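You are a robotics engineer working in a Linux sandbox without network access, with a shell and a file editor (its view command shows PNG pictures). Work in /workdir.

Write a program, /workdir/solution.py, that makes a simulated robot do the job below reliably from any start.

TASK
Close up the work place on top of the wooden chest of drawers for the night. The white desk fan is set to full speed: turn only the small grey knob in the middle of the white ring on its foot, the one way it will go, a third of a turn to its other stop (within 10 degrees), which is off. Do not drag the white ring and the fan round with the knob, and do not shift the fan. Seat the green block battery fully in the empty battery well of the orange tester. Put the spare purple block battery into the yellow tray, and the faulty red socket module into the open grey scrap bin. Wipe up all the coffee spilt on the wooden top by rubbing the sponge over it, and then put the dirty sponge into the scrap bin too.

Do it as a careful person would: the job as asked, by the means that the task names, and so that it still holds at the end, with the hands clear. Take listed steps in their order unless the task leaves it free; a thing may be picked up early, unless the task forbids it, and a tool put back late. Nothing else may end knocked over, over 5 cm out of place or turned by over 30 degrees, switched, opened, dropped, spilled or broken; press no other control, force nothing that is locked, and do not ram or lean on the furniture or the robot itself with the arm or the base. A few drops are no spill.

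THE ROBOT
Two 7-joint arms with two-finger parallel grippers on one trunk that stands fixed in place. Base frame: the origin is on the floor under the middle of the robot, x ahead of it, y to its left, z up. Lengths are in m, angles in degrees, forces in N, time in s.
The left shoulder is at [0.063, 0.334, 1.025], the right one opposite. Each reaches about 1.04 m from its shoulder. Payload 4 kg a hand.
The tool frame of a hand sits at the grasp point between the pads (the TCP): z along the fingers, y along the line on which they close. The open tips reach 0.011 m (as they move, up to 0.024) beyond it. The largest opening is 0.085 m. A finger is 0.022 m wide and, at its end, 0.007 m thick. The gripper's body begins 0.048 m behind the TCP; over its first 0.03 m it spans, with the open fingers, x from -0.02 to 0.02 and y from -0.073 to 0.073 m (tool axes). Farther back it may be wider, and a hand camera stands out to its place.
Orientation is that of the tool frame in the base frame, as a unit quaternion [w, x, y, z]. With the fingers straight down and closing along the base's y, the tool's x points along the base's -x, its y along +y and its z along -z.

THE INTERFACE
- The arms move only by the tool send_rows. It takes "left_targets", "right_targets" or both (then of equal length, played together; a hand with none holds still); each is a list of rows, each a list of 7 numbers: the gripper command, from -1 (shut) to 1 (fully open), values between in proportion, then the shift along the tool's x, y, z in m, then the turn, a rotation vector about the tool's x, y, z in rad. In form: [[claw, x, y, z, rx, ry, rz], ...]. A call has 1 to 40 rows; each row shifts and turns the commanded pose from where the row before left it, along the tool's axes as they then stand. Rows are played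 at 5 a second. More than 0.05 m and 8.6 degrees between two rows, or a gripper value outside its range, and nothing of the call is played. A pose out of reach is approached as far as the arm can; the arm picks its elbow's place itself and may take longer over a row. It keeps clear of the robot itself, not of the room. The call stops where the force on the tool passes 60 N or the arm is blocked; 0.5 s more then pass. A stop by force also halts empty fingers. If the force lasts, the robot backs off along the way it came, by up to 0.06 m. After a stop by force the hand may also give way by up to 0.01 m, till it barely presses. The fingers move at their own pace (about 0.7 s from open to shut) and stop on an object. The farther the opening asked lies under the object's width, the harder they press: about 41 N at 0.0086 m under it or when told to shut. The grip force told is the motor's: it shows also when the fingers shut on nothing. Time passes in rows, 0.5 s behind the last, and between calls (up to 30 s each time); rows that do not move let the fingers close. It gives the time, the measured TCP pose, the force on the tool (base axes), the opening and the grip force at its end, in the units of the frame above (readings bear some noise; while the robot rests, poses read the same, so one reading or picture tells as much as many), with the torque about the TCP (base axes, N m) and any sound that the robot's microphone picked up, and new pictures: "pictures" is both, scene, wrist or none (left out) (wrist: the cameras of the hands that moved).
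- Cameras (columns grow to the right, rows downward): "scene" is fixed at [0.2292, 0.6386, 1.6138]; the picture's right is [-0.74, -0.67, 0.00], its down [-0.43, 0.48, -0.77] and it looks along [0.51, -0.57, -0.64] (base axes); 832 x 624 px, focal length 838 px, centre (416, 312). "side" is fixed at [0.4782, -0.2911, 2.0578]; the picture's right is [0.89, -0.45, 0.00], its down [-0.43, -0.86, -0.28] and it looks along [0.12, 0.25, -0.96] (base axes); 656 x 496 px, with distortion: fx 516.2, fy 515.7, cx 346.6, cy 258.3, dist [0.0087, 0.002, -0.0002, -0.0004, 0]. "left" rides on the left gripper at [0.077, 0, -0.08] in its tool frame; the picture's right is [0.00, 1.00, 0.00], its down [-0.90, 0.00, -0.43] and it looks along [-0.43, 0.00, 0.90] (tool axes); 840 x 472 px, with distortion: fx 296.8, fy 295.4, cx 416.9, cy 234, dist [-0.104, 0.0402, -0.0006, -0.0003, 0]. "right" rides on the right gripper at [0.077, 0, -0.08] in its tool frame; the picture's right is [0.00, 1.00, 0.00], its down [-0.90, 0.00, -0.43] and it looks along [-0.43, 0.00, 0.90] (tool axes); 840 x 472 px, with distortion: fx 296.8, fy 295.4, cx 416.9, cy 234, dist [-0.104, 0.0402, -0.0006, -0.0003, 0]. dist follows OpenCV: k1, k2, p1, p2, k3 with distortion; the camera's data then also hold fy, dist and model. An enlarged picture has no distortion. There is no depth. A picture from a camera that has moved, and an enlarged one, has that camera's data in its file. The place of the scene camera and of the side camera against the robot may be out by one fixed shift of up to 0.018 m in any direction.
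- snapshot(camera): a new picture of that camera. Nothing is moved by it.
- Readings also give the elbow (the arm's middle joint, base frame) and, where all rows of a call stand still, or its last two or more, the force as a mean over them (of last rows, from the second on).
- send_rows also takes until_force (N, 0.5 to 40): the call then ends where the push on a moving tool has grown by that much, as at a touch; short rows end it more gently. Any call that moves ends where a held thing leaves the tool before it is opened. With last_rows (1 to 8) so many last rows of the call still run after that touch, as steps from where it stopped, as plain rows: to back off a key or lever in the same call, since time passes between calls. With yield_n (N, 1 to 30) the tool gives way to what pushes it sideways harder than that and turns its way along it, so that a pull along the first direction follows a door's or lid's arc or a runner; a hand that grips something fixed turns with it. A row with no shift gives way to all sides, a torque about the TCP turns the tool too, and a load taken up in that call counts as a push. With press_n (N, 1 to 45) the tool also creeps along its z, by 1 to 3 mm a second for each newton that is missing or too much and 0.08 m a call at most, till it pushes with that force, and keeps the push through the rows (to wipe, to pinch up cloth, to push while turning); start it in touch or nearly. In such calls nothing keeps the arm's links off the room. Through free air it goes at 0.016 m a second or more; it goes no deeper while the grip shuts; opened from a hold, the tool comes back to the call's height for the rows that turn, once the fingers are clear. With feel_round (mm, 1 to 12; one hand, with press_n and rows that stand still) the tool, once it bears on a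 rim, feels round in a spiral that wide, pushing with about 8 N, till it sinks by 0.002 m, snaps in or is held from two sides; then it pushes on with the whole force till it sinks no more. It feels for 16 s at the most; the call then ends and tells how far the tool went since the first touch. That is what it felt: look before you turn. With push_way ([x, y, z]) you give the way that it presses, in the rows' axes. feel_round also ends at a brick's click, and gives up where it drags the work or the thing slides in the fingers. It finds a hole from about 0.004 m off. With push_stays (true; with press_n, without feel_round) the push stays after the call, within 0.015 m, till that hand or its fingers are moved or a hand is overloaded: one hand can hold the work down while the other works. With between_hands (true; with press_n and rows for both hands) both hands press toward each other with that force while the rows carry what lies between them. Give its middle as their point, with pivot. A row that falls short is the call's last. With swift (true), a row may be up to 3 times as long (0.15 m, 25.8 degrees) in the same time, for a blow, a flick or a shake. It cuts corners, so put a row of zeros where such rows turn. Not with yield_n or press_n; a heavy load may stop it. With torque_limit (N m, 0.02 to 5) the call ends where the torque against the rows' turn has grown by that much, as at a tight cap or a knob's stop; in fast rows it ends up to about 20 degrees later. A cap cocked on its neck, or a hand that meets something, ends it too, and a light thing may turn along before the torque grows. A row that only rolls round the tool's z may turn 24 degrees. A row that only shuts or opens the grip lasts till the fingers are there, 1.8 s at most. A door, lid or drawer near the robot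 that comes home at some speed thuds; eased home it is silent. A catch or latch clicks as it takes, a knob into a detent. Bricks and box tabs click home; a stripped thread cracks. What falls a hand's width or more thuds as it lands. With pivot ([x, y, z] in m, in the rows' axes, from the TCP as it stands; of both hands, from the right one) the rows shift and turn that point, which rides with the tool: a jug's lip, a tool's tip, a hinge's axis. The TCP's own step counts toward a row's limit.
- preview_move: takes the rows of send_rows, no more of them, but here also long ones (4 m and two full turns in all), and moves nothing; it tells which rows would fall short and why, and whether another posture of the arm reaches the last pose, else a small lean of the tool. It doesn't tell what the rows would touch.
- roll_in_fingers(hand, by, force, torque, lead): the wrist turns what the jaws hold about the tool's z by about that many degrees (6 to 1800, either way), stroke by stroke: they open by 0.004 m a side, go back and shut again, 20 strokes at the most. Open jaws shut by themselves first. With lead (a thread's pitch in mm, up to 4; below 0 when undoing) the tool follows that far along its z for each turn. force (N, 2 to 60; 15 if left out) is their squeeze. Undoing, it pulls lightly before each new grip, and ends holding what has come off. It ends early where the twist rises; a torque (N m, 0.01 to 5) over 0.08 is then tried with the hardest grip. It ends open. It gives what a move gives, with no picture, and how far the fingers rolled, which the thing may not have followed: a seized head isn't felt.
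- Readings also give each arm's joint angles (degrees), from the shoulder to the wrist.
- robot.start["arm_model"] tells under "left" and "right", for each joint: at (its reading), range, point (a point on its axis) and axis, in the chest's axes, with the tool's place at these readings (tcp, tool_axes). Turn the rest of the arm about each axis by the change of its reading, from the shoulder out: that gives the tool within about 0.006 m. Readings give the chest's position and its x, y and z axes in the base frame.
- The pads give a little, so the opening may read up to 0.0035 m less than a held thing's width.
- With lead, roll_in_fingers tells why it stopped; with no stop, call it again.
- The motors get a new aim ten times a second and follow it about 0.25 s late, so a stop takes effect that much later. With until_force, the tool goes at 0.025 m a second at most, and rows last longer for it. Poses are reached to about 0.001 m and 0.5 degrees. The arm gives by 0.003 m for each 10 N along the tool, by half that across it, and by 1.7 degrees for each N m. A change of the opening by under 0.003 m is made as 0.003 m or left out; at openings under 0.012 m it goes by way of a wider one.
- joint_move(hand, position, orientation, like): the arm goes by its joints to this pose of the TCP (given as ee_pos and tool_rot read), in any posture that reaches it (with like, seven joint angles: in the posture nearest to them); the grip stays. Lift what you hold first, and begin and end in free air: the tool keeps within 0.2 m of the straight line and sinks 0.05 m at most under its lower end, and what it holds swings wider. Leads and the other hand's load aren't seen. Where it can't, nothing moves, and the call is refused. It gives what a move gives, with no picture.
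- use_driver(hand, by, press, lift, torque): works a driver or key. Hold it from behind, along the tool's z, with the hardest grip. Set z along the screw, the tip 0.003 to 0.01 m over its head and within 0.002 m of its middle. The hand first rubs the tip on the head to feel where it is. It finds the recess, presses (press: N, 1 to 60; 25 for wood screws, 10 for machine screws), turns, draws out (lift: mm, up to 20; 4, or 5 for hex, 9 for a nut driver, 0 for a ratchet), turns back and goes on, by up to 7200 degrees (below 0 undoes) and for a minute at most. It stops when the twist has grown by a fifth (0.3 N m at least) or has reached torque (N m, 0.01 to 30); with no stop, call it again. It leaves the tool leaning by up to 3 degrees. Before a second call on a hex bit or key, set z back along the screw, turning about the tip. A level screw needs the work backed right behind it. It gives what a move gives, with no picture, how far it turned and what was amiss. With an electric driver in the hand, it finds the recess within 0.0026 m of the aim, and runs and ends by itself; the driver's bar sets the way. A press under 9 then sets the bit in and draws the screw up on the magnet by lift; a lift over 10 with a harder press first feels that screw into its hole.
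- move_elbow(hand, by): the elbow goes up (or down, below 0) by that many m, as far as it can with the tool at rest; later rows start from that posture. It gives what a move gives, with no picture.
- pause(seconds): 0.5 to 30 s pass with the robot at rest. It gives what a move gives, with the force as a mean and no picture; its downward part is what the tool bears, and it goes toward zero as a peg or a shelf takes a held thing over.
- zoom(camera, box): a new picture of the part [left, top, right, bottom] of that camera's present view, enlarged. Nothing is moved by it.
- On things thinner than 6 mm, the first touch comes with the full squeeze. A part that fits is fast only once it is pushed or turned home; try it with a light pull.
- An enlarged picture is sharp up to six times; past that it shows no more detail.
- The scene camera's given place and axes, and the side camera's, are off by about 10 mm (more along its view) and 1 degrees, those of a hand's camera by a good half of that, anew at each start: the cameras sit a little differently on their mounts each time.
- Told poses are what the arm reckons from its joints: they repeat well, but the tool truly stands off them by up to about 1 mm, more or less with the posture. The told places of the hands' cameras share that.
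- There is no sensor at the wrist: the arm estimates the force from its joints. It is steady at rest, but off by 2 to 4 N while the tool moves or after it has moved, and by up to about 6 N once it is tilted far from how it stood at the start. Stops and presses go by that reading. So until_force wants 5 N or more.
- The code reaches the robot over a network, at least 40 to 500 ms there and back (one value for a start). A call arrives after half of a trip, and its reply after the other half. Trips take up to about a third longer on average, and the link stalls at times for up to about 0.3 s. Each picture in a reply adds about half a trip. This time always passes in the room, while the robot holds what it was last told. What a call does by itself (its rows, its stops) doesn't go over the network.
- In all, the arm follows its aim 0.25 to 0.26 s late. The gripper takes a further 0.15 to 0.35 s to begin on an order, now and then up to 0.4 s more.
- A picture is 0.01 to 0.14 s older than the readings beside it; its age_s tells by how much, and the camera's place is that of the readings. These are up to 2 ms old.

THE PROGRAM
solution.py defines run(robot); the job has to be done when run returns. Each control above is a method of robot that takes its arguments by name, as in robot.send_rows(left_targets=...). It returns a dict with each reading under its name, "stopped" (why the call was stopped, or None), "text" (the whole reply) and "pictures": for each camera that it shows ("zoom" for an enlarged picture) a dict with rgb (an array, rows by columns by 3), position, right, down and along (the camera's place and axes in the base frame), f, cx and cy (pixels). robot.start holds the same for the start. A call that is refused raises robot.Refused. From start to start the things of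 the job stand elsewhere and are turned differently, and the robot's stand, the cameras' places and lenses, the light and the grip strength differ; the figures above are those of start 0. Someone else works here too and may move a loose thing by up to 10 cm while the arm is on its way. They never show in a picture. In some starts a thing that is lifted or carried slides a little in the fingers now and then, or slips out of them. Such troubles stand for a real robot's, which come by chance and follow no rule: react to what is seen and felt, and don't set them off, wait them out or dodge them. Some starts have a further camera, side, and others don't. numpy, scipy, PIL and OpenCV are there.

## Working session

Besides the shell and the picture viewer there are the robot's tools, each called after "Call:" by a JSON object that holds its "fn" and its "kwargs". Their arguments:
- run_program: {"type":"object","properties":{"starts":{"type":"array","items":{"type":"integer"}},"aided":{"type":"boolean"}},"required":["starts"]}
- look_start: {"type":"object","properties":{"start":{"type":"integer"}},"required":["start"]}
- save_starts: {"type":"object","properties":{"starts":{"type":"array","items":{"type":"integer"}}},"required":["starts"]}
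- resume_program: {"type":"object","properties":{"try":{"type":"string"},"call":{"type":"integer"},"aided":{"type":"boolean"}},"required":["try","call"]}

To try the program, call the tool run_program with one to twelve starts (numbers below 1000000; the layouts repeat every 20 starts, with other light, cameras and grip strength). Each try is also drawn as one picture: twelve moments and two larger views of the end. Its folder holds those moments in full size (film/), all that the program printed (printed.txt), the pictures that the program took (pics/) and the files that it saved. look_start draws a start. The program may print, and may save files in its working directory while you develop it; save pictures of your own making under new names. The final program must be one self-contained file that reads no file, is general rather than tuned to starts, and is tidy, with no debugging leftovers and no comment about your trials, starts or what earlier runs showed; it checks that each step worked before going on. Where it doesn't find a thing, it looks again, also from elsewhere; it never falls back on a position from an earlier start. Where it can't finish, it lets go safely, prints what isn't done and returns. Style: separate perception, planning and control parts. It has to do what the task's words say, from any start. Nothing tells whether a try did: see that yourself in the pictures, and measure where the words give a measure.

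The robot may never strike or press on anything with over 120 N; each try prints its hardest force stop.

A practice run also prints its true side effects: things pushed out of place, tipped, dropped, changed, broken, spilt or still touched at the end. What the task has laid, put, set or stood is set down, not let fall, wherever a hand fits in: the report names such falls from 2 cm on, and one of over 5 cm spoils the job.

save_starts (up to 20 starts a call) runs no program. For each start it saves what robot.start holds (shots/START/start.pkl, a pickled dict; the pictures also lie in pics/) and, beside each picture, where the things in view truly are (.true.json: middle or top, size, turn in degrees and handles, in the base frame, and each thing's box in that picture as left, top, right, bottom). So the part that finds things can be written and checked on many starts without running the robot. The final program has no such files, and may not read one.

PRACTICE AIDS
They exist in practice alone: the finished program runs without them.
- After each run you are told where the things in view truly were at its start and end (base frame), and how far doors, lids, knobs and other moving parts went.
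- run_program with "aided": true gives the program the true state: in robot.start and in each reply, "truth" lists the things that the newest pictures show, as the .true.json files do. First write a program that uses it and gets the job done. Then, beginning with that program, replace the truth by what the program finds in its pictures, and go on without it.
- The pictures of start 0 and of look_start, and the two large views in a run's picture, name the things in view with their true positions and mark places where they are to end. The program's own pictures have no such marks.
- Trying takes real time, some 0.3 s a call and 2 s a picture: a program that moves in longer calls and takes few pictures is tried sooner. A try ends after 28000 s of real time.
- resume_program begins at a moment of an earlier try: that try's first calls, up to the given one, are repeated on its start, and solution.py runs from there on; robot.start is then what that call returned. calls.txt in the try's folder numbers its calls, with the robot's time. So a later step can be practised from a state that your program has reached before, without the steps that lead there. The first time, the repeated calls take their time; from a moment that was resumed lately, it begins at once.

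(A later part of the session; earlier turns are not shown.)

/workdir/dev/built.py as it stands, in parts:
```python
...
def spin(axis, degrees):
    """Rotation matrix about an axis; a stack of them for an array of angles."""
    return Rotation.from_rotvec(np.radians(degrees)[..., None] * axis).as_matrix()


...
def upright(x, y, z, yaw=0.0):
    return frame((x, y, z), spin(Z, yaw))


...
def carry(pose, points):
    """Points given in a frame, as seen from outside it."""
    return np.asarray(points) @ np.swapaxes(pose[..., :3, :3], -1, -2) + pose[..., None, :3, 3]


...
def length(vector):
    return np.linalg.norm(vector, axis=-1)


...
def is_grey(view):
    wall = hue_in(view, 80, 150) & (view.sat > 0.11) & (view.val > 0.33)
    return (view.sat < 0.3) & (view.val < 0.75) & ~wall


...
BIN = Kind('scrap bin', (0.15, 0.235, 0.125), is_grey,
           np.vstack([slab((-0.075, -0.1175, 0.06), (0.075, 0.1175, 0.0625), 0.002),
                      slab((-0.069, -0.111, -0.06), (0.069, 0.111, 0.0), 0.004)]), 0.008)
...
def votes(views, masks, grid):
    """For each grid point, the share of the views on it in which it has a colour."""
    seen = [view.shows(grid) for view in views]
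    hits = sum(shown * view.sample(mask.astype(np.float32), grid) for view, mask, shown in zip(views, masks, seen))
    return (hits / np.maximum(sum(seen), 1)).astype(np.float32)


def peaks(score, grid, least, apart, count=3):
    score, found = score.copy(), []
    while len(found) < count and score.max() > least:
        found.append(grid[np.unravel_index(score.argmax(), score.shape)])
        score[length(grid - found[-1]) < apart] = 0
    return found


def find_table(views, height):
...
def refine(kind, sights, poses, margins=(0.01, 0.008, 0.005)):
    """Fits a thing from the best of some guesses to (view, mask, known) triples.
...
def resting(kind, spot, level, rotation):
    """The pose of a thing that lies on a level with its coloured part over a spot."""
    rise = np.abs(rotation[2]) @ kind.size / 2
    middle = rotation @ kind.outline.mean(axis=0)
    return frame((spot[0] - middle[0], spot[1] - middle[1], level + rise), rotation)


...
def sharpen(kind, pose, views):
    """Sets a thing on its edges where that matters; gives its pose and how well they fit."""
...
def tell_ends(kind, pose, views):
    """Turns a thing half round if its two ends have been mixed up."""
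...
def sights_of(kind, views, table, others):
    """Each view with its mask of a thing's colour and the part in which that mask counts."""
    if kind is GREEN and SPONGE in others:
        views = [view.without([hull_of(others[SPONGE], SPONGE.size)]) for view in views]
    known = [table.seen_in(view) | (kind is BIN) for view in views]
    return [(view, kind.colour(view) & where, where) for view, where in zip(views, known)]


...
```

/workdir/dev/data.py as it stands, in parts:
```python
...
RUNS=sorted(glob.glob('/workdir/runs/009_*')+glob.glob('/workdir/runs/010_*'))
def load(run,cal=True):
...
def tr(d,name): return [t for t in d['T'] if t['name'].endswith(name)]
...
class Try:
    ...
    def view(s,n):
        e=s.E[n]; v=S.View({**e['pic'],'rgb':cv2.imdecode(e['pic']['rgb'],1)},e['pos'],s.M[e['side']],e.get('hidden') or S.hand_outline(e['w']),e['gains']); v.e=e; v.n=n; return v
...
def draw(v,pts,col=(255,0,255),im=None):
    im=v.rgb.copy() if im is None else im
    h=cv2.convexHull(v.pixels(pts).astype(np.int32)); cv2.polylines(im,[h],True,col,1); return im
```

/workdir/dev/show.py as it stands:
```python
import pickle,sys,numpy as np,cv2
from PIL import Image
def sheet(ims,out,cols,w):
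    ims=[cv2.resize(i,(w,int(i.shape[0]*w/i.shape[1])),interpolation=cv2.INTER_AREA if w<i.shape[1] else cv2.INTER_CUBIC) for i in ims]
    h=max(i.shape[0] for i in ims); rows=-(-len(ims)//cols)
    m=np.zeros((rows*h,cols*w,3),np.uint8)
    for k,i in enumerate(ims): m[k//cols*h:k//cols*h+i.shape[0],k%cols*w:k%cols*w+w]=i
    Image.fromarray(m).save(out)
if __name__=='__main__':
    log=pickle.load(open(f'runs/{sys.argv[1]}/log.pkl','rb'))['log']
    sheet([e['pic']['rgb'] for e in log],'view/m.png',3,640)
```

```bash
cd /workdir && tail -c +29001 src/c_planning.py; cat src/d_control.py; cat dev/tail.py; cat dev/data.py; cat dev/t8.py
```

```text
n grasps if grasp.side == side]
        found += [Transfer(grasp, release, goal)
                  for grasp, release in zip(own, goal.releases(side, own, pose, scene) if own else ()) if release]
    return sorted(found, key=lambda transfer: transfer.cost)


def free_places(kind, near, scene):
    """Poses in which a thing lies flat on the top with room around it, and dry."""
    table, solids = scene.table, scene.solids([kind, 'table'])
    xs, ys = table.low[0] + np.arange(0.06, 0.27, 0.035), np.arange(table.low[1] + 0.2, table.high[1] - 0.2, 0.035)
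    spots = lying(kind, frame(), xs, ys, table.height, [0.0])
    room = clearance(spots, np.array([[0, 0, 0, kind.size[0] / 2]]), solids, 0.05)
    if len(scene.coffee):
        apart = length(spots[:, None, :2, 3] - scene.coffee[::3, :2]).min(axis=1)
        room = np.minimum(room, 4 * (apart - kind.size[0] / 2 - 0.005))
    order = np.argsort(-np.minimum(room, 0.04) + 0.03 * length(spots[:, :3, 3] - near))
    chosen = []
    for k in order[room[order] > 0.008]:
        if all(length(spots[k, :3, 3] - other[:3, 3]) > 0.06 for other in chosen):
            chosen.append(spots[k])
    return np.array([spot @ upright(0, 0, 0, yaw) for spot in chosen[:8] for yaw in range(0, 360, 20)]).reshape(-1, 4, 4)


def plan_set_down(kind, rested, scene, grasp):
    """Lays a held thing on a free spot, on the face on which it rested."""
    places = free_places(kind, rested[:3, 3], scene)
    rise = np.abs(rested[2, :3]) @ kind.size / 2 - kind.size[2] / 2
    found = transfers(OntoTable(kind, places @ frame(rise * Z, rested[:3, :3]), 0.0), [grasp], rested, scene)
    if not found:
        raise Trouble(f'no place was found to lay the {kind.name} down')
    return found[0]


def plan_transfer(goal, pose, scene, holding=None, may_regrasp=True):
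    """Brings a thing to its goal, or first to a free spot where it can be taken better.

    pose tells how the thing rests, or rested before it was taken with the grasp in holding.
    """
    def options(grasps):
        return [replace(holding, cost=0.0)] if holding else ways_to_take(kind, pose, grasps, scene)

    kind = goal.kind
    direct = transfers(goal, options(goal.grasps(pose)), pose, scene)[:1]
    if direct and (not may_regrasp or direct[0].cost < REGRASP_COST):
        return direct[0]
    flat = pose if abs(pose[2, 2]) > 0.9 else upright(*pose[:3, 3])
    ideal = transfers(goal, [replace(grasp, side=side) for grasp in goal.grasps(flat) for side in SIDES], flat, scene)[:12]
    places = free_places(kind, pose[:3, 3], scene) @ frame(rotation=spin(X, 180.0 * (flat[2, 2] < 0)))
    staged = []
    if ideal and len(places):
        onward = np.min([take_costs(way.grasp.side, kind, places, [way.grasp], scene)[:, 0]
                         + way.release.cost for way in ideal], axis=0)
        staged = transfers(OntoTable(kind, places, onward + REGRASP_COST),
                           options(grasps_of(kind, pose, (0.004, 0.008)))[:40], pose, scene)
    return min(direct + staged, key=lambda transfer: transfer.cost, default=None)


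# ---- Touching and turning ----

def plan_touches(points, scene):
    """The hand, and its poses, whose shut fingertips touch two points with one edge."""
    options, spheres = [], hand_spheres(0.0)
    for side, half_turn, pitch in itertools.product(SIDES, (0, 180), (-16, -8, 8, 16)):
        rotation = spin(Z, heading(points[1] - points[0]) + half_turn) @ FINGERS_DOWN @ spin(Y, pitch)
        edge = rotation @ (-0.011 * np.sign(rotation[2, 0]), 0.0, fingertip(0.0))
        tools = frame(points - edge, rotation)
        raised = shifted(tools, 0.022 * Z)
        cost = np.maximum(strain(side, tools), strain(side, raised)).max() + 2e-4 * abs(pitch)
        options.append((cost + tightness(clearance(shifted(tools, 0.005 * Z), spheres, scene.solids([GREEN]))).max(), side, tools))
    cost, side, tools = min(options, key=lambda option: option[0])
    if cost == np.inf:
        raise Trouble('the battery in the well cannot be reached')
    return side, tools


def at_knob(centre, way, back=0.0):
    """The tool pose, almost level and under the fan's head, in which the pads lie beside the knob."""
    return backed(tool_pose(centre + 0.017 * Z, way + 180, 68, way), 0.012 + back)


# ======================================================================================
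# Control
# ======================================================================================

MOST_ROWS = 40
SQUEEZE = 0.008
GUARD = 10.0


class Arm:
    """One arm with its gripper and its camera."""

    def __init__(self, robot, side, readings):
        self.robot, self.side, self.readings = robot, side, readings
        self.mount = Mount(robot.start, side)
        self.aim, self.asked = self.pose, FULL_OPENING
        self.load, self.grasp = None, None
        self.lens = self.view_of(robot.start['pictures'][side])

    @property
    def pose(self):
        return pose_of(self.readings, self.side)

    @property
    def opening(self):
        return self.readings[self.side + '_gripper_width']

    @property
    def gripping(self):
        return self.readings[self.side + '_grip_force'] > 1.5

    def spheres(self):
        hand = np.vstack([hand_spheres(width) for width in (self.opening, max(self.asked, 0.0))])
        return np.vstack([hand, box_spheres(self.grasp.held, self.load.size)]) if self.load else hand

    # ---- Moving ----

    def send(self, poses, **options):
        """Sends tool poses as the rows of one call; tells whether the arm was stopped."""
        claw = np.clip(2 * self.asked / FULL_OPENING - 1, -1, 1)
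        steps = inverse(np.vstack([self.aim[None], poses[:-1]])) @ poses
        turns = Rotation.from_matrix(steps[:, :3, :3]).as_rotvec()
        rows = np.column_stack([np.full(len(poses), claw), steps[:, :3, 3], turns]).tolist()
        reply = self.robot.send_rows(**{self.side + '_targets': rows}, **options)
        self.readings.update(reply)
        self.aim = self.pose if reply['stopped'] else poses[-1]
        return bool(reply['stopped'])

    def play(self, poses, **options):
        """Moves through tool poses, minding the load; tells whether the arm was stopped."""
        for first in range(0, len(poses), MOST_ROWS):
            stopped = self.send(np.array(poses[first:first + MOST_ROWS]), **options)
            if stopped and self.load:
                self.send(self.aim[None])
            if self.load and not self.gripping:
                kind, self.load = self.load, None
                raise Slipped(f'the {kind.name} slipped out of the fingers')
            if stopped:
                return True
        return False

    def move(self, end, step=0.02):
        """A straight move where nothing should be in the way."""
        if self.play(interpolate(self.side, self.aim, end, step)):
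            raise Trouble('the hand was stopped on its way')

    def feel(self, end, force=GUARD):
        """A slow straight move that ends at a touch; tells whether there was one."""
        return self.play(interpolate(self.side, self.aim, end, 0.004, 2.0), until_force=force)

    def travel(self, end, scene):
        """A move through the air round whatever is in the way."""
        beyond = scene.table.low[0] + 0.04 if self.load else -np.inf
        self.follow(route(self.side, self.aim, end, self.spheres(), scene.solids([self.load]), beyond)[1:])

    def follow(self, waypoints):
        poses = [self.aim]
        for waypoint in waypoints:
            if differ(poses[-1], waypoint, 0.0005, 0.3):
                poses += [*chain(self.side, [poses[-1], waypoint], 0.03 if self.load else 0.04, 7.0), waypoint]
        if self.play(poses[1:] or poses):
            raise Trouble('the hand was stopped on its way')
        wanted = SHOULDER[self.side] + elbow_offset(self.side, self.pose)
        if length(wanted - self.readings[self.side + '_elbow']) > 0.08:
            self.readings.update(self.robot.move_elbow(hand=self.side, by=0.3))
            self.aim = self.pose
        self.settle(waypoints[-1])

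    def settle(self, target, tolerance=0.0012):
        """Corrects what the tool is off its target."""
        for _ in range(3):
            if not differ(self.pose, target, tolerance, 0.7):
                return
            self.aim = self.pose
            self.move(target)
        if differ(self.pose, target, 0.004, 2.0):
            raise Trouble('the hand does not reach its place')

    def withdraw(self, table):
        """Draws the hand back along its fingers till it is clear of the small things on the top."""
        low = table.height + 0.085 - self.aim[2, 3]
        if low > 0:
            self.move(within_reach(self.side, backed(self.aim, min(low / max(-self.aim[2, 2], 0.1), 0.08))))

    # ---- Gripping ----

    def set_opening(self, width):
        self.asked = min(width, FULL_OPENING)
        self.play([self.aim])

    def close_on(self, kind, grasp):
        """Closes the fingers; tells whether they hold something as wide as the thing."""
        expected = grip_opening(kind, grasp.width)
        self.set_opening(expected if kind is SPONGE else expected - SQUEEZE)
        if self.gripping and -0.006 < self.opening - expected < 0.004:
            self.load, self.grasp = kind, grasp
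        return self.load is not None

    def let_go(self, room):
        self.load = None
        self.set_opening(self.grasp.width + room)

    # ---- Looking ----

    def hidden(self):
        """What stands in the camera's way, in the tool frame."""
        load = [hull_of(self.grasp.held, np.add(self.load.size, 4 * self.load.tolerance))] if self.load else []
        return hand_outline(self.opening) + load

    def view_of(self, picture, gains=None):
        return View(picture, self.pose[:3, 3], self.mount, self.hidden(), gains)

    def look(self):
        return self.view_of(self.robot.snapshot(camera=self.side)['pictures'][self.side])

    def zoom(self, view, points):
        """An enlarged picture of some points of the present view."""
        pixels, size = view.pixels(points), np.array(view.open.shape[::-1])
        half = np.minimum(np.maximum(np.ptp(pixels, axis=0) / 2 + 12, (70, 40)), size / 2)
        middle = np.clip((pixels.min(axis=0) + pixels.max(axis=0)) / 2, half, size - half)
        box = [int(value) for value in (*(middle - half), *(middle + half))]
        return self.view_of(self.robot.zoom(camera=self.side, box=box)['pictures']['zoom'], view.gains)


# ---------------- DEV TAIL ----------------
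import pickle, time, traceback
np.set_printoptions(suppress=True, linewidth=200, precision=4)
LOG = open('log.txt', 'w'); TRUTH = {}; PICS = []; NOW = {}
def say(*a): print(f"[{NOW.get('clock',0):.0f}|{NOW.get('n',0)}]", *a, file=LOG, flush=True)
def note_truth(rep):
    for t in rep.get('truth') or []:
        if 'centre' in t: TRUTH.setdefault(t['name'], {})
    for n in {t['name'] for t in rep.get('truth') or [] if 'centre' in t}:
        TRUTH[n] = [t for t in rep['truth'] if t['name'] == n and 'centre' in t]
TN = {'green battery':'block battery','purple battery':'block battery','red module':'socket module','sponge':'sponge','tray':'parts tray','scrap bin':'scrap bin'}
def truth_of(kind, p):
    ts = [t for n, l in TRUTH.items() for t in l if n == TN.get(kind.name) or (kind is TESTER and n.endswith('tester'))]
    return min(ts, key=lambda t: length(np.array(t['centre']) - p), default=None)
def tyaw(t):
    if 'yaw' in t: return t['yaw']
    c = np.array(t['corners']); return heading(max(c[1]-c[0], c[2]-c[1], key=length))
def versus(kind, pose):
    t = truth_of(kind, pose[:3, 3])
    if t is None: return pose[:3, 3].round(3), round(float(heading(pose[:, 0])))
    return 'err', ((pose[:3, 3] - t['centre']) * 1000).round(1), round(float(wrap(heading(pose[:, 0]) - tyaw(t), 180)), 1), 'tilt', t.get('tilt')
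def delta(a, b):
    return ((a[:3, 3] - b[:3, 3]) * 1000).round(1), np.degrees(Rotation.from_matrix(a[:3, :3] @ b[:3, :3].T).as_rotvec()).round(1)
def true_held(arm):
    p = arm.pose @ arm.grasp.held; t = truth_of(arm.load, p[:3, 3])
    if t is None: return None
    return ((np.array(t['centre']) - p[:3, 3]) @ arm.pose[:3, :3] * 1000).round(1), 'tilt', t.get('tilt'), round(float(np.degrees(np.arccos(min(1, abs(p[2, 2]))))))
def true_low(kind):
    if not NOW.get('aided'): return ''
    a = NOW['job'].arms[NOW['side']]; note_truth(NOW['robot'].r.snapshot(camera=a.side)); NOW['n'] += 1
    t = truth_of(kind, a.pose[:3, 3])
    return t and {k: t[k] for k in t if k in ('centre', 'tilt', 'yaw', 'foot_top_z', 'top_z')}
def describe(t):
    if t is None: return 'NONE'
    h = t.grasp.held
    return f"{type(t.goal).__name__} {t.grasp.side} w{t.grasp.width*1000:.0f} p{np.degrees(np.arccos(min(1,abs(h[2,2])))):.0f} sk{t.grasp.skew} L{np.degrees(np.arccos(min(1,-t.release.pose[2,2]))):.0f} c{t.cost*1000:.0f} f{t.release.fall*1000:.0f} at {t.release.pose[:3,3].round(3)}"
class Spy:
    def __init__(s, r): s.r = r; s.start = r.start; s.Refused = r.Refused
    def __getattr__(s, name):
        def call(**k):
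            NOW['n'] = NOW.get('n', 0) + 1
            rep = getattr(s.r, name)(**k); NOW['clock'] = rep.get('clock', NOW.get('clock', 0)); note_truth(rep)
            h = k.get('hand') or k.get('camera') or ('left' if 'left_targets' in k else 'right'); NOW['side'] = h
            if name not in ('snapshot', 'zoom'):
                snd = [w for w in ('click', 'thud', 'crack') if w in rep['text']]
                say('   .', name[:4], h[0], len(k.get(h + '_targets', [])), np.round(rep[h + '_ee_pos'], 4), np.round(rep[h + '_joint angles']).astype(int), rep[h + '_wrist_force'], rep[h + '_gripper_width'], rep[h + '_grip_force'], 'STOP ' + rep['stopped'] if rep['stopped'] else '', *snd)
            return rep
        return call
_View = View.__init__
def _vinit(s, picture, position, mount, hidden, gains=None):
    _View(s, picture, position, mount, hidden, gains); s.n = NOW.get('n')
    j = NOW['job']
    if not hasattr(j, 'scene'): return
    a = [a for a in j.arms.values() if a.mount is mount][0]
    PICS.append(dict(n=s.n, side=a.side, hidden=hidden, pic={**picture, 'rgb': cv2.imencode('.png', picture['rgb'])[1]}, pos=position, w=a.opening, gains=gains, load=a.load and a.load.name, held=a.load and a.grasp.held,
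                     poses={k.name: p for k, p in j.scene.poses.items()} if j.scene else None, truth={k: list(v) for k, v in TRUTH.items()}))
View.__init__ = _vinit
_Job = Job.__init__
def _jinit(s, robot): NOW['job'] = s; _Job(s, robot)
Job.__init__ = _jinit
_run = run
def run(robot):
    NOW['robot'] = Spy(robot); NOW['aided'] = 'truth' in robot.start; note_truth(robot.start); t0 = time.time(); c0 = time.process_time()
    try: _run(NOW['robot'])
    except Exception: say(traceback.format_exc()); print(traceback.format_exc()[-600:])
    j = NOW['job']; sc = j.scene; say('real', round(time.time() - t0), 'cpu', round(time.process_time() - c0))
    pickle.dump(dict(pics=PICS, start={**robot.start, 'pictures': {h: {**robot.start['pictures'][h], 'rgb': None} for h in SIDES}}, mounts={h: a.mount.pose for h, a in j.arms.items()},
                     scene=sc and dict(table=vars(sc.table), fan=sc.fan, clutter=sc.clutter, tray_contents=sc.tray_contents)), open('log.pkl', 'wb'))
import pickle,glob,sys,os,time,numpy as np,importlib,cv2
np.set_printoptions(suppress=True,linewidth=200)
sys.path.insert(0,'/workdir/dev')
from show import sheet
def build():
    src=''.join(open(f).read() for f in sorted(glob.glob('/workdir/src/*.py')))
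    open('/workdir/dev/built.py','w').write(src); return src
build()
import built as S
S.say=lambda *a:None; S.delta=S.versus=S.describe=S.true_low=S.true_held=lambda *a:None
RUNS=sorted(glob.glob('/workdir/runs/009_*')+glob.glob('/workdir/runs/010_*'))
def load(run,cal=True):
    d=pickle.load(open(run+'/log.pkl','rb')); M={h:S.Mount(d['start'],h) for h in('left','right')}
    if cal and os.path.exists(run+'/cal.pkl'):
        c=pickle.load(open(run+'/cal.pkl','rb'))
        for h in M: M[h].pose=c[h]
        d['z']=c['z']
    V=[];g=None
    for e in d['log']:
        v=S.View(e['pic'],e['pos'],M[e['side']],S.hand_outline(e['w']),gains=g if e['tag'].endswith('z') else None); g=v.gains; v.tag=e['tag']; v.truth=e['truth']; V.append(v)
    T={}
    for e in [d['start']]+d['log']:
        for t in e['truth'] or []: T.setdefault((t['name'],tuple(np.round(t.get('centre',t.get('top')),2))),t)
    d.update(M=M,V=V,T=list(T.values())); return d
def tr(d,name): return [t for t in d['T'] if t['name'].endswith(name)]
KIND={k.name:k for k in (S.GREEN,S.PURPLE,S.MODULE,S.SPONGE,S.TRAY,S.TESTER,S.BIN)}
TN={'green battery':'block battery','purple battery':'block battery','red module':'socket module','sponge':'sponge','tray':'parts tray','scrap bin':'scrap bin','tester':'continuity tester'}
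class Try:
    def __init__(s,tag):
        s.dir=sorted(glob.glob(f'/workdir/runs/*{tag}'))[-1]; d=s.d=pickle.load(open(s.dir+'/log.pkl','rb'))
        s.M={h:S.Mount(d['start'],h) for h in('left','right')}
        for h in s.M: s.M[h].pose=d['mounts'][h]
        s.E={e['n']:e for e in d['pics']}; s.table=S.Table(**d['scene']['table']); s.name=s.dir[-12:]
    def view(s,n):
        e=s.E[n]; v=S.View({**e['pic'],'rgb':cv2.imdecode(e['pic']['rgb'],1)},e['pos'],s.M[e['side']],e.get('hidden') or S.hand_outline(e['w']),e['gains']); v.e=e; v.n=n; return v
    def scene(s,n):
        c=s.d['scene']; return S.Scene(s.table,c['fan'],{KIND[k]:p for k,p in s.E[n]['poses'].items()},c['clutter'],c['tray_contents'])
    def truth(s,n,kind,near):
        ts=s.E[n]['truth'].get(TN[kind.name],[]); return min(ts,key=lambda t:S.length(np.array(t['centre'])-near),default=None)
    def find(s,word):
        import re
        return [int(re.match(r'\[\d+\|(\d+)\]',l).group(1)) for l in open(s.dir+'/log.txt') if re.search(word,l)]
def draw(v,pts,col=(255,0,255),im=None):
    im=v.rgb.copy() if im is None else im
    h=cv2.convexHull(v.pixels(pts).astype(np.int32)); cv2.polylines(im,[h],True,col,1); return im
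from data import *
import json
def scene_of(s):
    T={}
    for f in sorted(glob.glob(f'/workdir/shots/{s}/pics/*.true.json')):
        for t in json.load(open(f))['things']: T[(t['name'],tuple(t.get('centre',t.get('top'))))]=t
    g=lambda n:[t for t in T.values() if t['name'].endswith(n)]
    K=np.array(g('dial')[0]['centre']); o=np.array([K[0]-.697,K[1]+.413,0]); sc=S.Scene(S.Table(.84,np.array([.54,-.6])+o[:2],np.array([.995,.6])+o[:2]),S.upright(K[0],K[1],.84,-15))
    P=lambda t:S.upright(*t['centre'],t['yaw'])
    st=pickle.load(open(f'/workdir/shots/{s}/start.pkl','rb'))
    b=g('block battery'); c=np.array(g('sponge')[0]['corners']); e=max(c[1]-c[0],c[2]-c[1],key=S.length)
    sc.poses={S.TESTER:S.upright(*(o+[.65,-.09,.8575]),180),S.TRAY:P(g('tray')[0]),S.BIN:S.shifted(P(g('bin')[0]),.0005*S.Z),S.MODULE:S.shifted(P(g('module')[0]),.0005*S.Z),S.GREEN:S.shifted(P(b[0]),.0005*S.Z),S.PURPLE:S.shifted(P(b[1]),.0005*S.Z),S.SPONGE:S.upright(*g('sponge')[0]['centre'],S.heading(e))}
    sc.clutter=[(S.upright(*(o+[.67,.47,.851])),(.234,.174,.022))]; sc.tray_contents=[(S.upright(*(o+[.834,-.069,.845]),20),(.028,.01,.006))]
    gr=S.level_grid(.84,.002).reshape(-1,3); sc.coffee=gr[S.length(gr-(o+[.68,.13,.84]))<.048]
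    return sc
def desc(t):
    if t is None: return 'NONE'
    h=t.grasp.held; lean=np.degrees(np.arccos(-t.release.pose[2,2])); up=np.abs(h[2,:3])
    return f"{t.grasp.side[0]} w{t.grasp.width*1000:.0f} p{np.degrees(np.arccos(min(1,up[2]))):.0f} L{lean:.0f} c{t.cost*1000:.0f} f{t.release.fall*1000:.0f}"
if __name__=='__main__':
  for s in map(int,sys.argv[1:]):
    sc=scene_of(s); o=[]
    for goal in (S.IntoWell(S.GREEN),S.IntoTray(S.PURPLE),S.IntoBin(S.MODULE),S.ForWiping(S.SPONGE),S.IntoBin(S.SPONGE)):
        t0=time.time(); t=S.plan_transfer(goal,sc.poses[goal.kind],sc); x=''
        if t and t.goal is not goal:
            sc.poses[goal.kind]=t.release.pose@t.grasp.held; x='*'+t.grasp.side[0]+' '; t=S.plan_transfer(goal,sc.poses[goal.kind],sc,None,False)
        o.append(x+desc(t)+f' {time.time()-t0:.0f}s')
        if not isinstance(goal,S.ForWiping): del sc.poses[goal.kind]
    print(s,' | '.join(o),flush=True)
```

```bash
cd /workdir && cat dev/v.py dev/L.sh; for s in 146 143 147; do W=170 dev/L.sh $s 'seat the' 'put the purple' | head -40; echo; done
```

```text
from data import *
ims=[]
for a in sys.argv[2:]:
    tag,ns=a.split(':'); T=Try(tag)
    for n in ns.split(','):
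        v=T.view(int(n)); im=v.rgb.copy()
        for k,p in (v.e['poses'] or {}).items(): draw(v,S.carry(p,KIND[k].outline),im=im) if (S.carry(S.inverse(v.camera),S.carry(p,KIND[k].outline))[:,2]>0.03).all() else 0
        if v.e['load']: draw(v,S.carry(v.tool@v.e['held'],KIND[v.e['load']].outline),(0,255,255),im)
        ims.append(im)
sheet(ims,'/workdir/view/m.png',int(sys.argv[1]),1680//int(sys.argv[1]))
#!/bin/bash
# L.sh run [from-pattern] : log without plain moves
f=$(ls -d /workdir/runs/*$1 | tail -1)/log.txt
awk -v p="${2:-.}" -v q="${3:-ZZZZ}" '$0~p{on=1} $0~q{on=0} on' $f | grep -E -v '^\S+ +\. ' | sed 's/array//g; s/np.float64//g; s/  */ /g' | cut -c1-${W:-220}
[115|50] ===== seat the green battery in the tester
[115|50] plan green battery OntoTable right w26 p0 sk0 L0 c23 f0 at [ 0.649 -0.326 0.874]
[118|53] relocate green battery 0.7 (([ 0.2, -1.6, 0. ]), ([0. , 0. , 2.6]))
[118|53] seen green battery ('err', ([-0.2, -0.2, 2.2]), 1.0, 'tilt', 0)
[120|55] relocate green battery 0.6 (([-0.8, -1.8, 0. ]), ([0. , 0. , 2.8]))
[120|55] seen green battery ('err', ([-0.2, -0.3, 2.2]), 1.1, 'tilt', 0)
[123|57] relocate green battery 0.5 (([-0.1, -1.3, 0. ]), ([ 0., 0., -1.]))
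[123|57] seen green battery ('err', ([ 0. , -0.7, 2.2]), -0.4, 'tilt', 0)
[139|68] release True (([0.1, 0.5, 1.6]), ([-0.1, 0.1, 0.1])) fall 0 {'centre': [0.649, -0.326, 0.849], 'yaw': 60.0, 'tilt': 0, 'foot_top_z': [0.84, 0.857]}
[142|71] after {'centre': [0.649, -0.326, 0.848], 'yaw': 60.0, 'tilt': 0, 'foot_top_z': [0.84, 0.857]}
[142|71] plan green battery IntoWell right w26 p7 sk0 L7 c5 f0 at [ 0.729 -0.116 0.905]
[150|73] relocate green battery 1.0 (([-0.2, -0.2, 0. ]), ([ 0. , -0. , -0.1]))
[150|73] seen green battery ('err', ([-0.4, 0.2, 2.9]), 0.4, 'tilt', 0)
[152|75] relocate green battery 1.0 (([0.5, 0.5, 0. ]), ([ 0. , -0. , -0.5]))
[152|75] seen green battery ('err', ([-0.5, 0. , 2.9]), 0.4, 'tilt', 0)
[155|77] relocate green battery 1.0 (([0.4, 0.6, 0. ]), ([-0. , 0. , -0.4]))
[155|77] seen green battery ('err', ([-0.8, -0.2, 2.9]), 0.0, 'tilt', 0)
[169|85] relocate tester inf (([0., 0., 0.]), ([0., 0., 0.]))
[169|85] seen tester False
[172|87] search tester 1 ('err', ([ 0.4, -0.2, -1.8]), 0.1, 'tilt', 0)
[177|91] search tester 2 ('err', ([-0. , -0.7, -1.8]), -0.1, 'tilt', 0)
[180|94] find_held [ 0.2 0.3 -0.2] 0.98 0.98
[180|94] held (([-0.7, 0.3, 2.9]), 'tilt', 0, 0)
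[180|94] plan on OntoTable right w26 p7 sk0 L7 c23 f0 at [ 0.651 -0.323 0.875]
[194|99] release True (([ 0.7, -0.3, 1.4]), ([-0.2, 0. , 0.1])) fall 0 {'centre': [0.65, -0.326, 0.849], 'yaw': 60.0, 'tilt': 0, 'foot_top_z': [0.84, 0.857]}
[197|102] after {'centre': [0.65, -0.326, 0.848], 'yaw': 60.0, 'tilt': 0, 'foot_top_z': [0.84, 0.857]}
[197|102] plan green battery IntoWell right w26 p7 sk0 L7 c5 f0 at [ 0.729 -0.116 0.905]
[198|104] relocate green battery 1.0 (([0.5, 1.1, 0. ]), ([-0. , 0. , -0.4]))
[198|104] seen green battery ('err', ([-0.3, 0.4, 2.2]), 0.3, 'tilt', 0)
[200|106] relocate green battery 0.9 (([0.7, 0.4, 0. ]), ([-0. , 0. , -0.7]))
[200|106] seen green battery ('err', ([-0.1, 0.3, 2.2]), 0.3, 'tilt', 0)
[203|108] relocate green battery 0.8 (([0.2, 0.6, 0. ]), ([-0. , 0. , -0.3]))
[203|108] seen green battery ('err', ([-0.8, -0.2, 2.2]), -1.1, 'tilt', 0)
[215|115] relocate tester inf (([0., 0., 0.]), ([0., 0., 0.]))
[215|115] seen tester False
[218|117] search tester 1 ('err', ([ 0.5, -0.4, -1.8]), 0.1, 'tilt', 0)
[223|121] search tester 2 ('err', ([ 0.1, -0.8, -1.8]), 0.0, 'tilt', 0)
[227|124] find_held [ 0.8 -2.7 0.8] 0.36 0.96
[227|124] held (([-2. , -0.3, 3.9]), 'tilt', 4, 3)
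[236|130] well [0. 0. 0.] (([ 1.8, -0.5, 4.2]), ([ 0. , -0.1, 0.1]))

[108|46] ===== seat the green battery in the tester
[108|46] plan green battery IntoWell right w26 p7 sk0 L7 c5 f0 at [ 0.68 -0.115 0.904]
[112|49] relocate green battery 1.1 (([ 0.1, -0.6, 0. ]), ([0. , 0. , 1.5]))
[112|49] seen green battery ('err', ([ 0.3, -0.4, 1. ]), 0.1, 'tilt', 0)
[114|51] relocate green battery 1.0 (([-0.3, 0.7, 0. ]), ([0. , 0. , 0.4]))
[114|51] seen green battery ('err', ([-0. , -0.4, 1. ]), -0.2, 'tilt', 0)
[117|53] relocate green battery 1.0 (([-0.1, 0.5, 0. ]), ([0. , 0. , 0.7]))
[117|53] seen green battery ('err', ([-0.1, -0.8, 1. ]), -0.4, 'tilt', 0)
[128|60] relocate tester inf (([0., 0., 0.]), ([0., 0., 0.]))
[128|60] seen tester False
[132|63] search tester 1 ('err', ([ 0.6, 0.6, -3. ]), 0.0, 'tilt', 0)
[136|65] search tester 2 ('err', ([ 0.4, 0.3, -3. ]), 0.1, 'tilt', 0)
[140|69] find_held [ 0.2 0.3 -0.2] 0.81 0.82
[140|69] held (([-0.2, 0.6, 0.2]), 'tilt', 0, 0)
[149|75] well [0. 0. 0.] (([-0.4, 0. , -0.5]), ([ 0.2, -0.2, 0.1]))
[150|77] release True (([-0.9, 0.4, -0.1]), ([ 0.2, -0.3, 0.1])) fall 0 {'centre': [0.68, -0.115, 0.877], 'yaw': -180.0, 'tilt': 1, 'foot_top_z': [0.868, 0.885]}
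[153|80] after {'centre': [0.68, -0.115, 0.868], 'yaw': 180.0, 'tilt': 0, 'foot_top_z': [0.86, 0.877]}
[167|88] probe [-0.8187 -0.8187] {'centre': [0.68, -0.115, 0.868], 'yaw': 180.0, 'tilt': 0, 'foot_top_z': [0.86, 0.877]}

[109|48] ===== seat the green battery in the tester
[109|48] plan green battery OntoTable right w26 p15 sk0 L15 c26 f0 at [0.597 0.058 0.874]
[113|51] relocate green battery 0.5 (([-0.7, -0.5, 0. ]), ([ 0., 0., -0.]))
[113|51] seen green battery ('err', ([-0.4, -2.1, 0.3]), 1.1, 'tilt', 0)
[115|53] relocate green battery 0.6 (([ 0.3, -0.2, 0. ]), ([ 0. , 0. , -2.1]))
[115|53] seen green battery ('err', ([-0.8, -2.3, 0.3]), 0.3, 'tilt', 0)
[118|55] relocate green battery 0.5 (([0.8, 0.1, 0. ]), ([ 0. , 0. , -0.5]))
[118|55] seen green battery ('err', ([-1. , -2. , 0.3]), -0.3, 'tilt', 0)
[136|66] release True (([0.1, 0.2, 0.7]), ([-0. , 0. , -0.2])) fall 0 {'centre': [0.598, 0.058, 0.848], 'yaw': 120.0, 'tilt': 0, 'foot_top_z': [0.84, 0.857]}
[139|69] after {'centre': [0.598, 0.058, 0.848], 'yaw': 120.0, 'tilt': 0, 'foot_top_z': [0.84, 0.857]}
[139|69] plan green battery IntoWell right w26 p7 sk0 L7 c5 f0 at [ 0.68 -0.117 0.903]
[147|71] relocate green battery 0.8 (([-1. , 0.9, 0. ]), ([-0. , 0. , 1.2]))
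[147|71] seen green battery ('err', ([-0.4, -1.2, 0.3]), 0.4, 'tilt', 0)
[148|73] relocate green battery 0.4 (([-0.3, 0.9, 0. ]), ([-0. , -0. , 0.3]))
[148|73] seen green battery ('err', ([-0.8, -0.5, 0.3]), -0.6, 'tilt', 0)
[151|75] relocate green battery 0.4 (([-0.1, 0.1, 0. ]), ([-0. , -0. , 0.5]))
[151|75] seen green battery ('err', ([-1. , -0.4, 0.3]), -0.2, 'tilt', 0)
[160|82] relocate tester inf (([0., 0., 0.]), ([0., 0., 0.]))
[160|82] seen tester False
[164|84] search tester 1 ('err', ([ 1.1, -2.2, -3.7]), -0.1, 'tilt', 0)
[166|86] search tester 2 ('err', ([ 0.8, -2.2, -3.7]), -0.1, 'tilt', 0)
[170|89] find_held [0. 0. 0.] 0.93 0.93
[170|89] held (([ 1.4, -1. , -0.6]), 'tilt', 0, 0)
[179|95] well [0. 0. 0.] (([-0.2, 0.8, -0.4]), ([ 0.1, 0.1, -0.1]))
[180|97] release True (([-1.6, 0.4, -0.4]), ([ 0.1, -0. , -0.1])) fall 0 {'centre': [0.681, -0.115, 0.877], 'yaw': -180.0, 'tilt': 0, 'foot_top_z': [0.869, 0.886]}
[183|100] after {'centre': [0.681, -0.116, 0.868], 'yaw': 179.0, 'tilt': 0, 'foot_top_z': [0.86, 0.877]}
[197|108] probe [0.1942 0.0942] {'centre': [0.681, -0.116, 0.868], 'yaw': 179.0, 'tilt': 0, 'foot_top_z': [0.86, 0.877]}
```

```bash
cd /workdir/dev && python3 v.py 2 013_start146:85,124 013_start143:60,69 013_start147:82,89
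```

```text
(no output)
```

View /workdir/view/m.png

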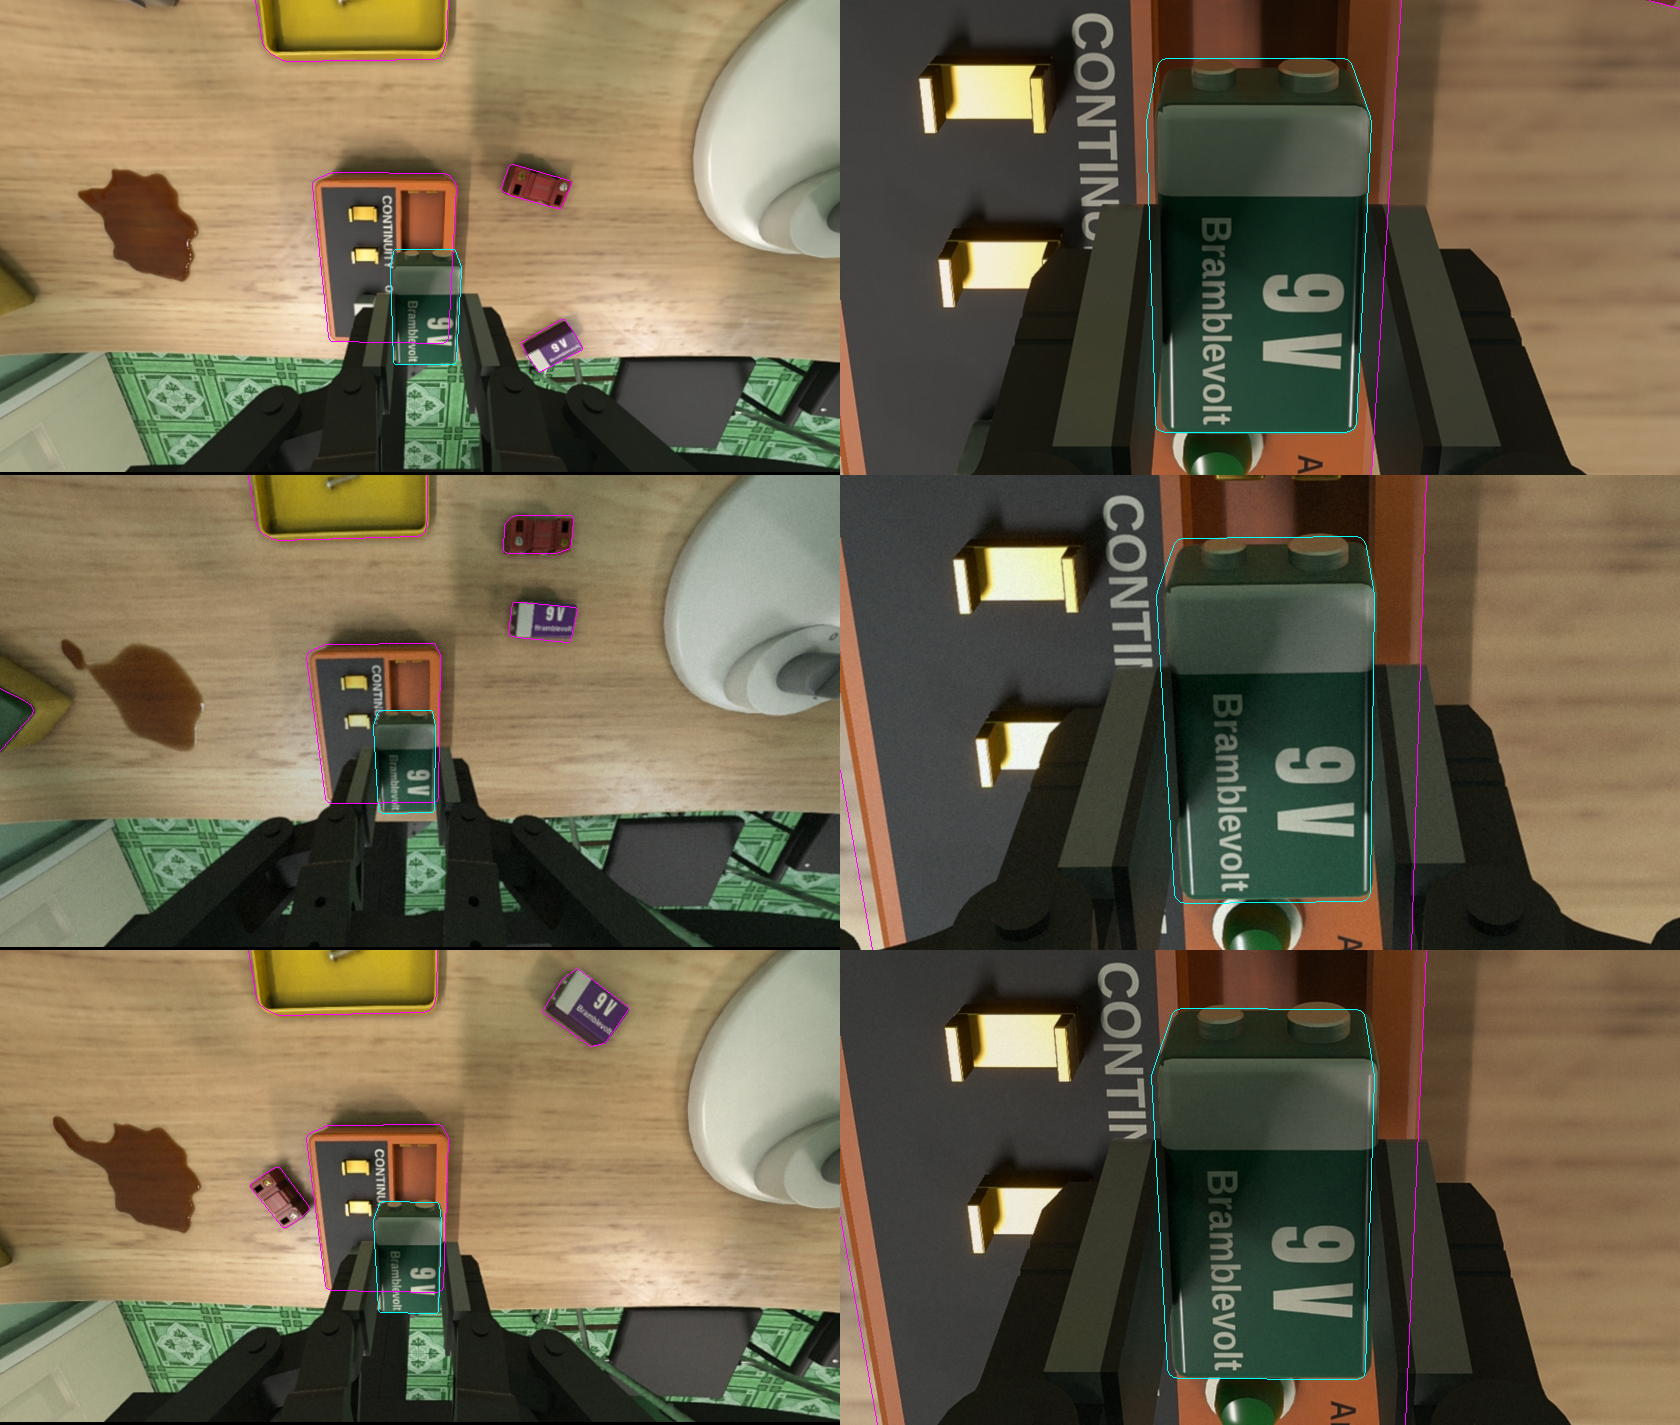

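```bash
cd /workdir/dev && cat t4.py; cat > t20.py <<'EOF'
from data import *
def surveys():
    for run in RUNS:
        d=load(run); V=[v for v in d['V'][:8]]
        yield run[-8:],V,d.get('z'),tr(d,'scrap bin')[0]
    for tag in ('013_start141','013_start143','013_start146','013_start147','013_start152','013_start154'):
        T=Try(tag); ns=sorted(T.E)[:8]
        yield tag[-8:],[T.view(n) for n in ns],T.table.height,T.E[ns[-1]]['truth']['scrap bin'][0]
if __name__=='__main__':
  for name,V,z,t in surveys():
    table=S.find_table(V,z); kind=S.BIN
    sights=S.sights_of(kind,V,table,{})
    grid=table.grid(kind.size[2]/2+kind.outline[:,2].mean(),0.003); span=np.sqrt(kind.size[0]*kind.size[1])
    score=S.votes([s[0] for s in sights],[s[1] for s in sights],grid)
    o=[]
    for spot in S.peaks(cv2.GaussianBlur(score,(0,0),span/4/0.003),grid,0.25,span):
        g=[S.resting(kind,spot,z,S.spin(S.Z,y)) for y in (0,45,90,135)]
        pose,mis=S.refine(kind,sights,g); p2,q=S.sharpen(kind,S.tell_ends(kind,pose,V),V)
        o.append(f"{spot[:2].round(2)} m{mis*1000:.1f} q{q:.2f} e{S.length(pose[:2,3]-t['centre'][:2])*1000:.0f}>{S.length(p2[:2,3]-t['centre'][:2])*1000:.0f}")
    print(name,np.round(t['centre'][:2],2),t['yaw'],' | '.join(o),flush=True)
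EOF
time python3 t20.py
```

```text
from data import *
def err(pose,ts,per=180):
    if pose is None: return 'none'
    t=min(ts,key=lambda t:np.linalg.norm(t['centre']-pose[:3,3]))
    y=t.get('yaw'); 
    if y is None: c=np.array(t['corners']); e=c[1]-c[0]; e2=c[2]-c[1]; y=S.heading(e if S.length(e)>S.length(e2) else e2)
    e=(pose[:3,3]-t['centre'])*1000
    return f"{e[0]:4.1f} {e[1]:4.1f} {S.wrap(S.heading(pose[:,0])-y,per):4.1f}"+('' if pose[2,2]>.9 and abs(e[2])<2 else '!!')
if __name__=='__main__':
  ims=[]
  for r in RUNS[int(sys.argv[1])::2]:
    d=load(r); V=[v for v in d['V'] if v.tag=='s']; t=time.time(); T=S.find_table(V,d['z']); o=[]; sc=S.Scene(T)
    for k,n in((S.BIN,'bin'),(S.TESTER,'tester'),(S.TRAY,'tray'),(S.SPONGE,'sponge'),(S.MODULE,'module'),(S.PURPLE,'battery'),(S.GREEN,'battery')):
        p=S.locate(k,V,T,sc.poses)
        if p is not None: sc.poses[k]=p
        o.append(f"{err(p,[t for t in tr(d,n) if 'centre' in t],360 if n in('tester','bin','battery') else 180)}")
    sc.fan=fan=S.find_fan(V,T); K=np.array(tr(d,'dial')[0]['centre'])
    cl=S.find_clutter(V,T,sc.hulls()); co=S.find_coffee(V,T,sc.hulls())
    o0=np.array([K[0]-.697,K[1]+.413,0])
    f=lambda L:[(np.round(p[:2,3]-o0[:2],2).tolist(),np.round(s[:2],2).tolist()) for p,s in L]
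    print(r[-3:],round(time.time()-t),'|'.join(o),'\n    cl',f(cl),'co',[(len(c),np.round(c.mean(0)-o0,2)[:2].tolist()) for c in co])
start101 [0.86 0.1 ] 105.0 [0.86 0.09] m1.7 q0.55 e1>2 | [ 0.88 -0.65] m6.4 q0.33 e702>692 | [0.89 0.56] minf q0.14 e535>532
start102 [0.92 0.14] 4.0 [0.93 0.14] m2.0 q0.44 e2>1 | [0.58 0.61] minf q0.26 e543>551 | [0.95 0.61] minf q0.18 e551>558
start103 [0.92 0.13] 179.0 [0.97 0.12] m2.5 q0.59 e2>2 | [0.53 0.61] minf q0.38 e548>542 | [ 0.98 -0.61] m9.1 q0.23 e541>551
start104 [0.86 0.14] -98.0 [0.88 0.14] m2.7 q0.42 e2>4 | [0.88 0.61] minf q0.19 e567>566 | [0.53 0.61] minf q0.28 e573>590
start105 [0.85 0.25] -25.0 [0.87 0.26] m2.5 q0.52 e1>3 | [0.53 0.65] minf q0.34 e516>513 | [0.62 0.49] minf q0.29 e379>378
start106 [0.96 0.16] 177.0 [1.05 0.16] m2.7 q0.68 e0>3 | [0.87 0.11] m2.6 q0.68 e1>3 | [ 0.96 -0.61] m8.3 q0.30 e689>696
start108 [0.87 0.16] -81.0 [0.89 0.15] m2.3 q0.62 e2>2 | [0.53 0.64] minf q0.36 e592>601 | [0.9  0.64] m6.2 q0.24 e534>532
start109 [0.83 0.27] -176.0 [0.84 0.26] m2.3 q0.47 e1>2 | [0.53 0.66] minf q0.21 e406>402 | [0.88 0.66] m5.2 q0.20 e497>489
start110 [0.93 0.21] 180.0 [0.95 0.2 ] m1.8 q0.59 e1>2 | [ 0.98 -0.61] minf q0.22 e772>764 | [0.58 0.61] minf q0.42 e489>492
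start114 [0.95 0.28] -11.0 [1.03 0.29] m2.3 q0.62 e1>4 | [0.86 0.2 ] m2.3 q0.62 e1>4 | [ 0.94 -0.61] minf q0.24 e735>742
start115 [0.85 0.18] -12.0 [0.87 0.18] m2.3 q0.51 e4>2 | [0.53 0.62] minf q0.25 e547>554 | [0.89 0.62] minf q0.20 e508>512
start116 [0.89 0.22] 3.0 [0.95 0.22] m1.9 q0.66 e2>3 | [0.53 0.64] minf q0.24 e560>561 | [0.91 0.64] minf q0.19 e459>454
start118 [0.82 0.13] 1.0 [0.83 0.13] m2.3 q0.59 e0>2 | [0.97 0.66] minf q0.16 e563>555 | [0.53 0.66] minf q0.33 e594>596
start119 [0.91 0.22] -5.0 [1.   0.22] m2.6 q0.48 e3>3 | [0.83 0.14] m2.6 q0.48 e3>3 | [0.83 0.56] minf q0.17 e367>355
start141 [0.86 0.1 ] 105.0 [0.86 0.09] m1.9 q0.51 e1>1 | [0.92 0.56] m6.6 q0.59 e566>562 | [ 0.8  -0.54] m7.0 q0.39 e644>647
start143 [0.92 0.13] 179.0 [1.   0.12] m3.1 q0.60 e2>2 | [ 0.82 -0.48] minf q0.25 e642>645 | [0.92 0.61] minf q0.25 e609>615
start146 [0.96 0.16] 177.0 [0.99 0.16] m6.2 q0.71 e8>1 | [0.95 0.61] minf q0.00 e523>523 | [0.7  0.39] m5.1 q0.25 e389>384
start147 [0.9  0.16] -170.0 [1.   0.17] m1.7 q0.64 e1>3 | [0.82 0.13] m1.7 q0.64 e1>3 | [0.91 0.61] minf q0.00 e561>561
start152 [0.92 0.14] 0.0 [1.   0.15] m1.5 q0.65 e1>1 | [0.89 0.56] minf q0.28 e533>528 | [0.83 0.08] m1.5 q0.65 e1>1
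start154 [0.95 0.28] -11.0 [1.02 0.29] m1.8 q0.60 e3>3 | [0.58 0.61] m5.6 q0.34 e328>325 | [0.86 0.19] m1.8 q0.60 e3>3
real	0m13.710s
user	0m13.920s
sys	0m0.875s
```

```bash
cd /workdir/dev && cat > t21.py <<'EOF'
from data import *
T=Try('013_start146'); ns=sorted(T.E)[:8]; ims=[]
t=T.E[ns[-1]]['truth']['scrap bin'][0]; P=S.upright(*t['centre'],t['yaw'])
for n in ns[:6]:
    v=T.view(n); im=v.rgb.copy(); m=S.is_grey(v)&(v.open>0); im[m]=im[m]*0.6+np.array([0,0,100]); ims.append(draw(v,S.carry(P,S.BIN.outline),im=im))
sheet(ims,'/workdir/view/m.png',2,700)
EOF
python3 t21.py
```

```text
(no output)
```

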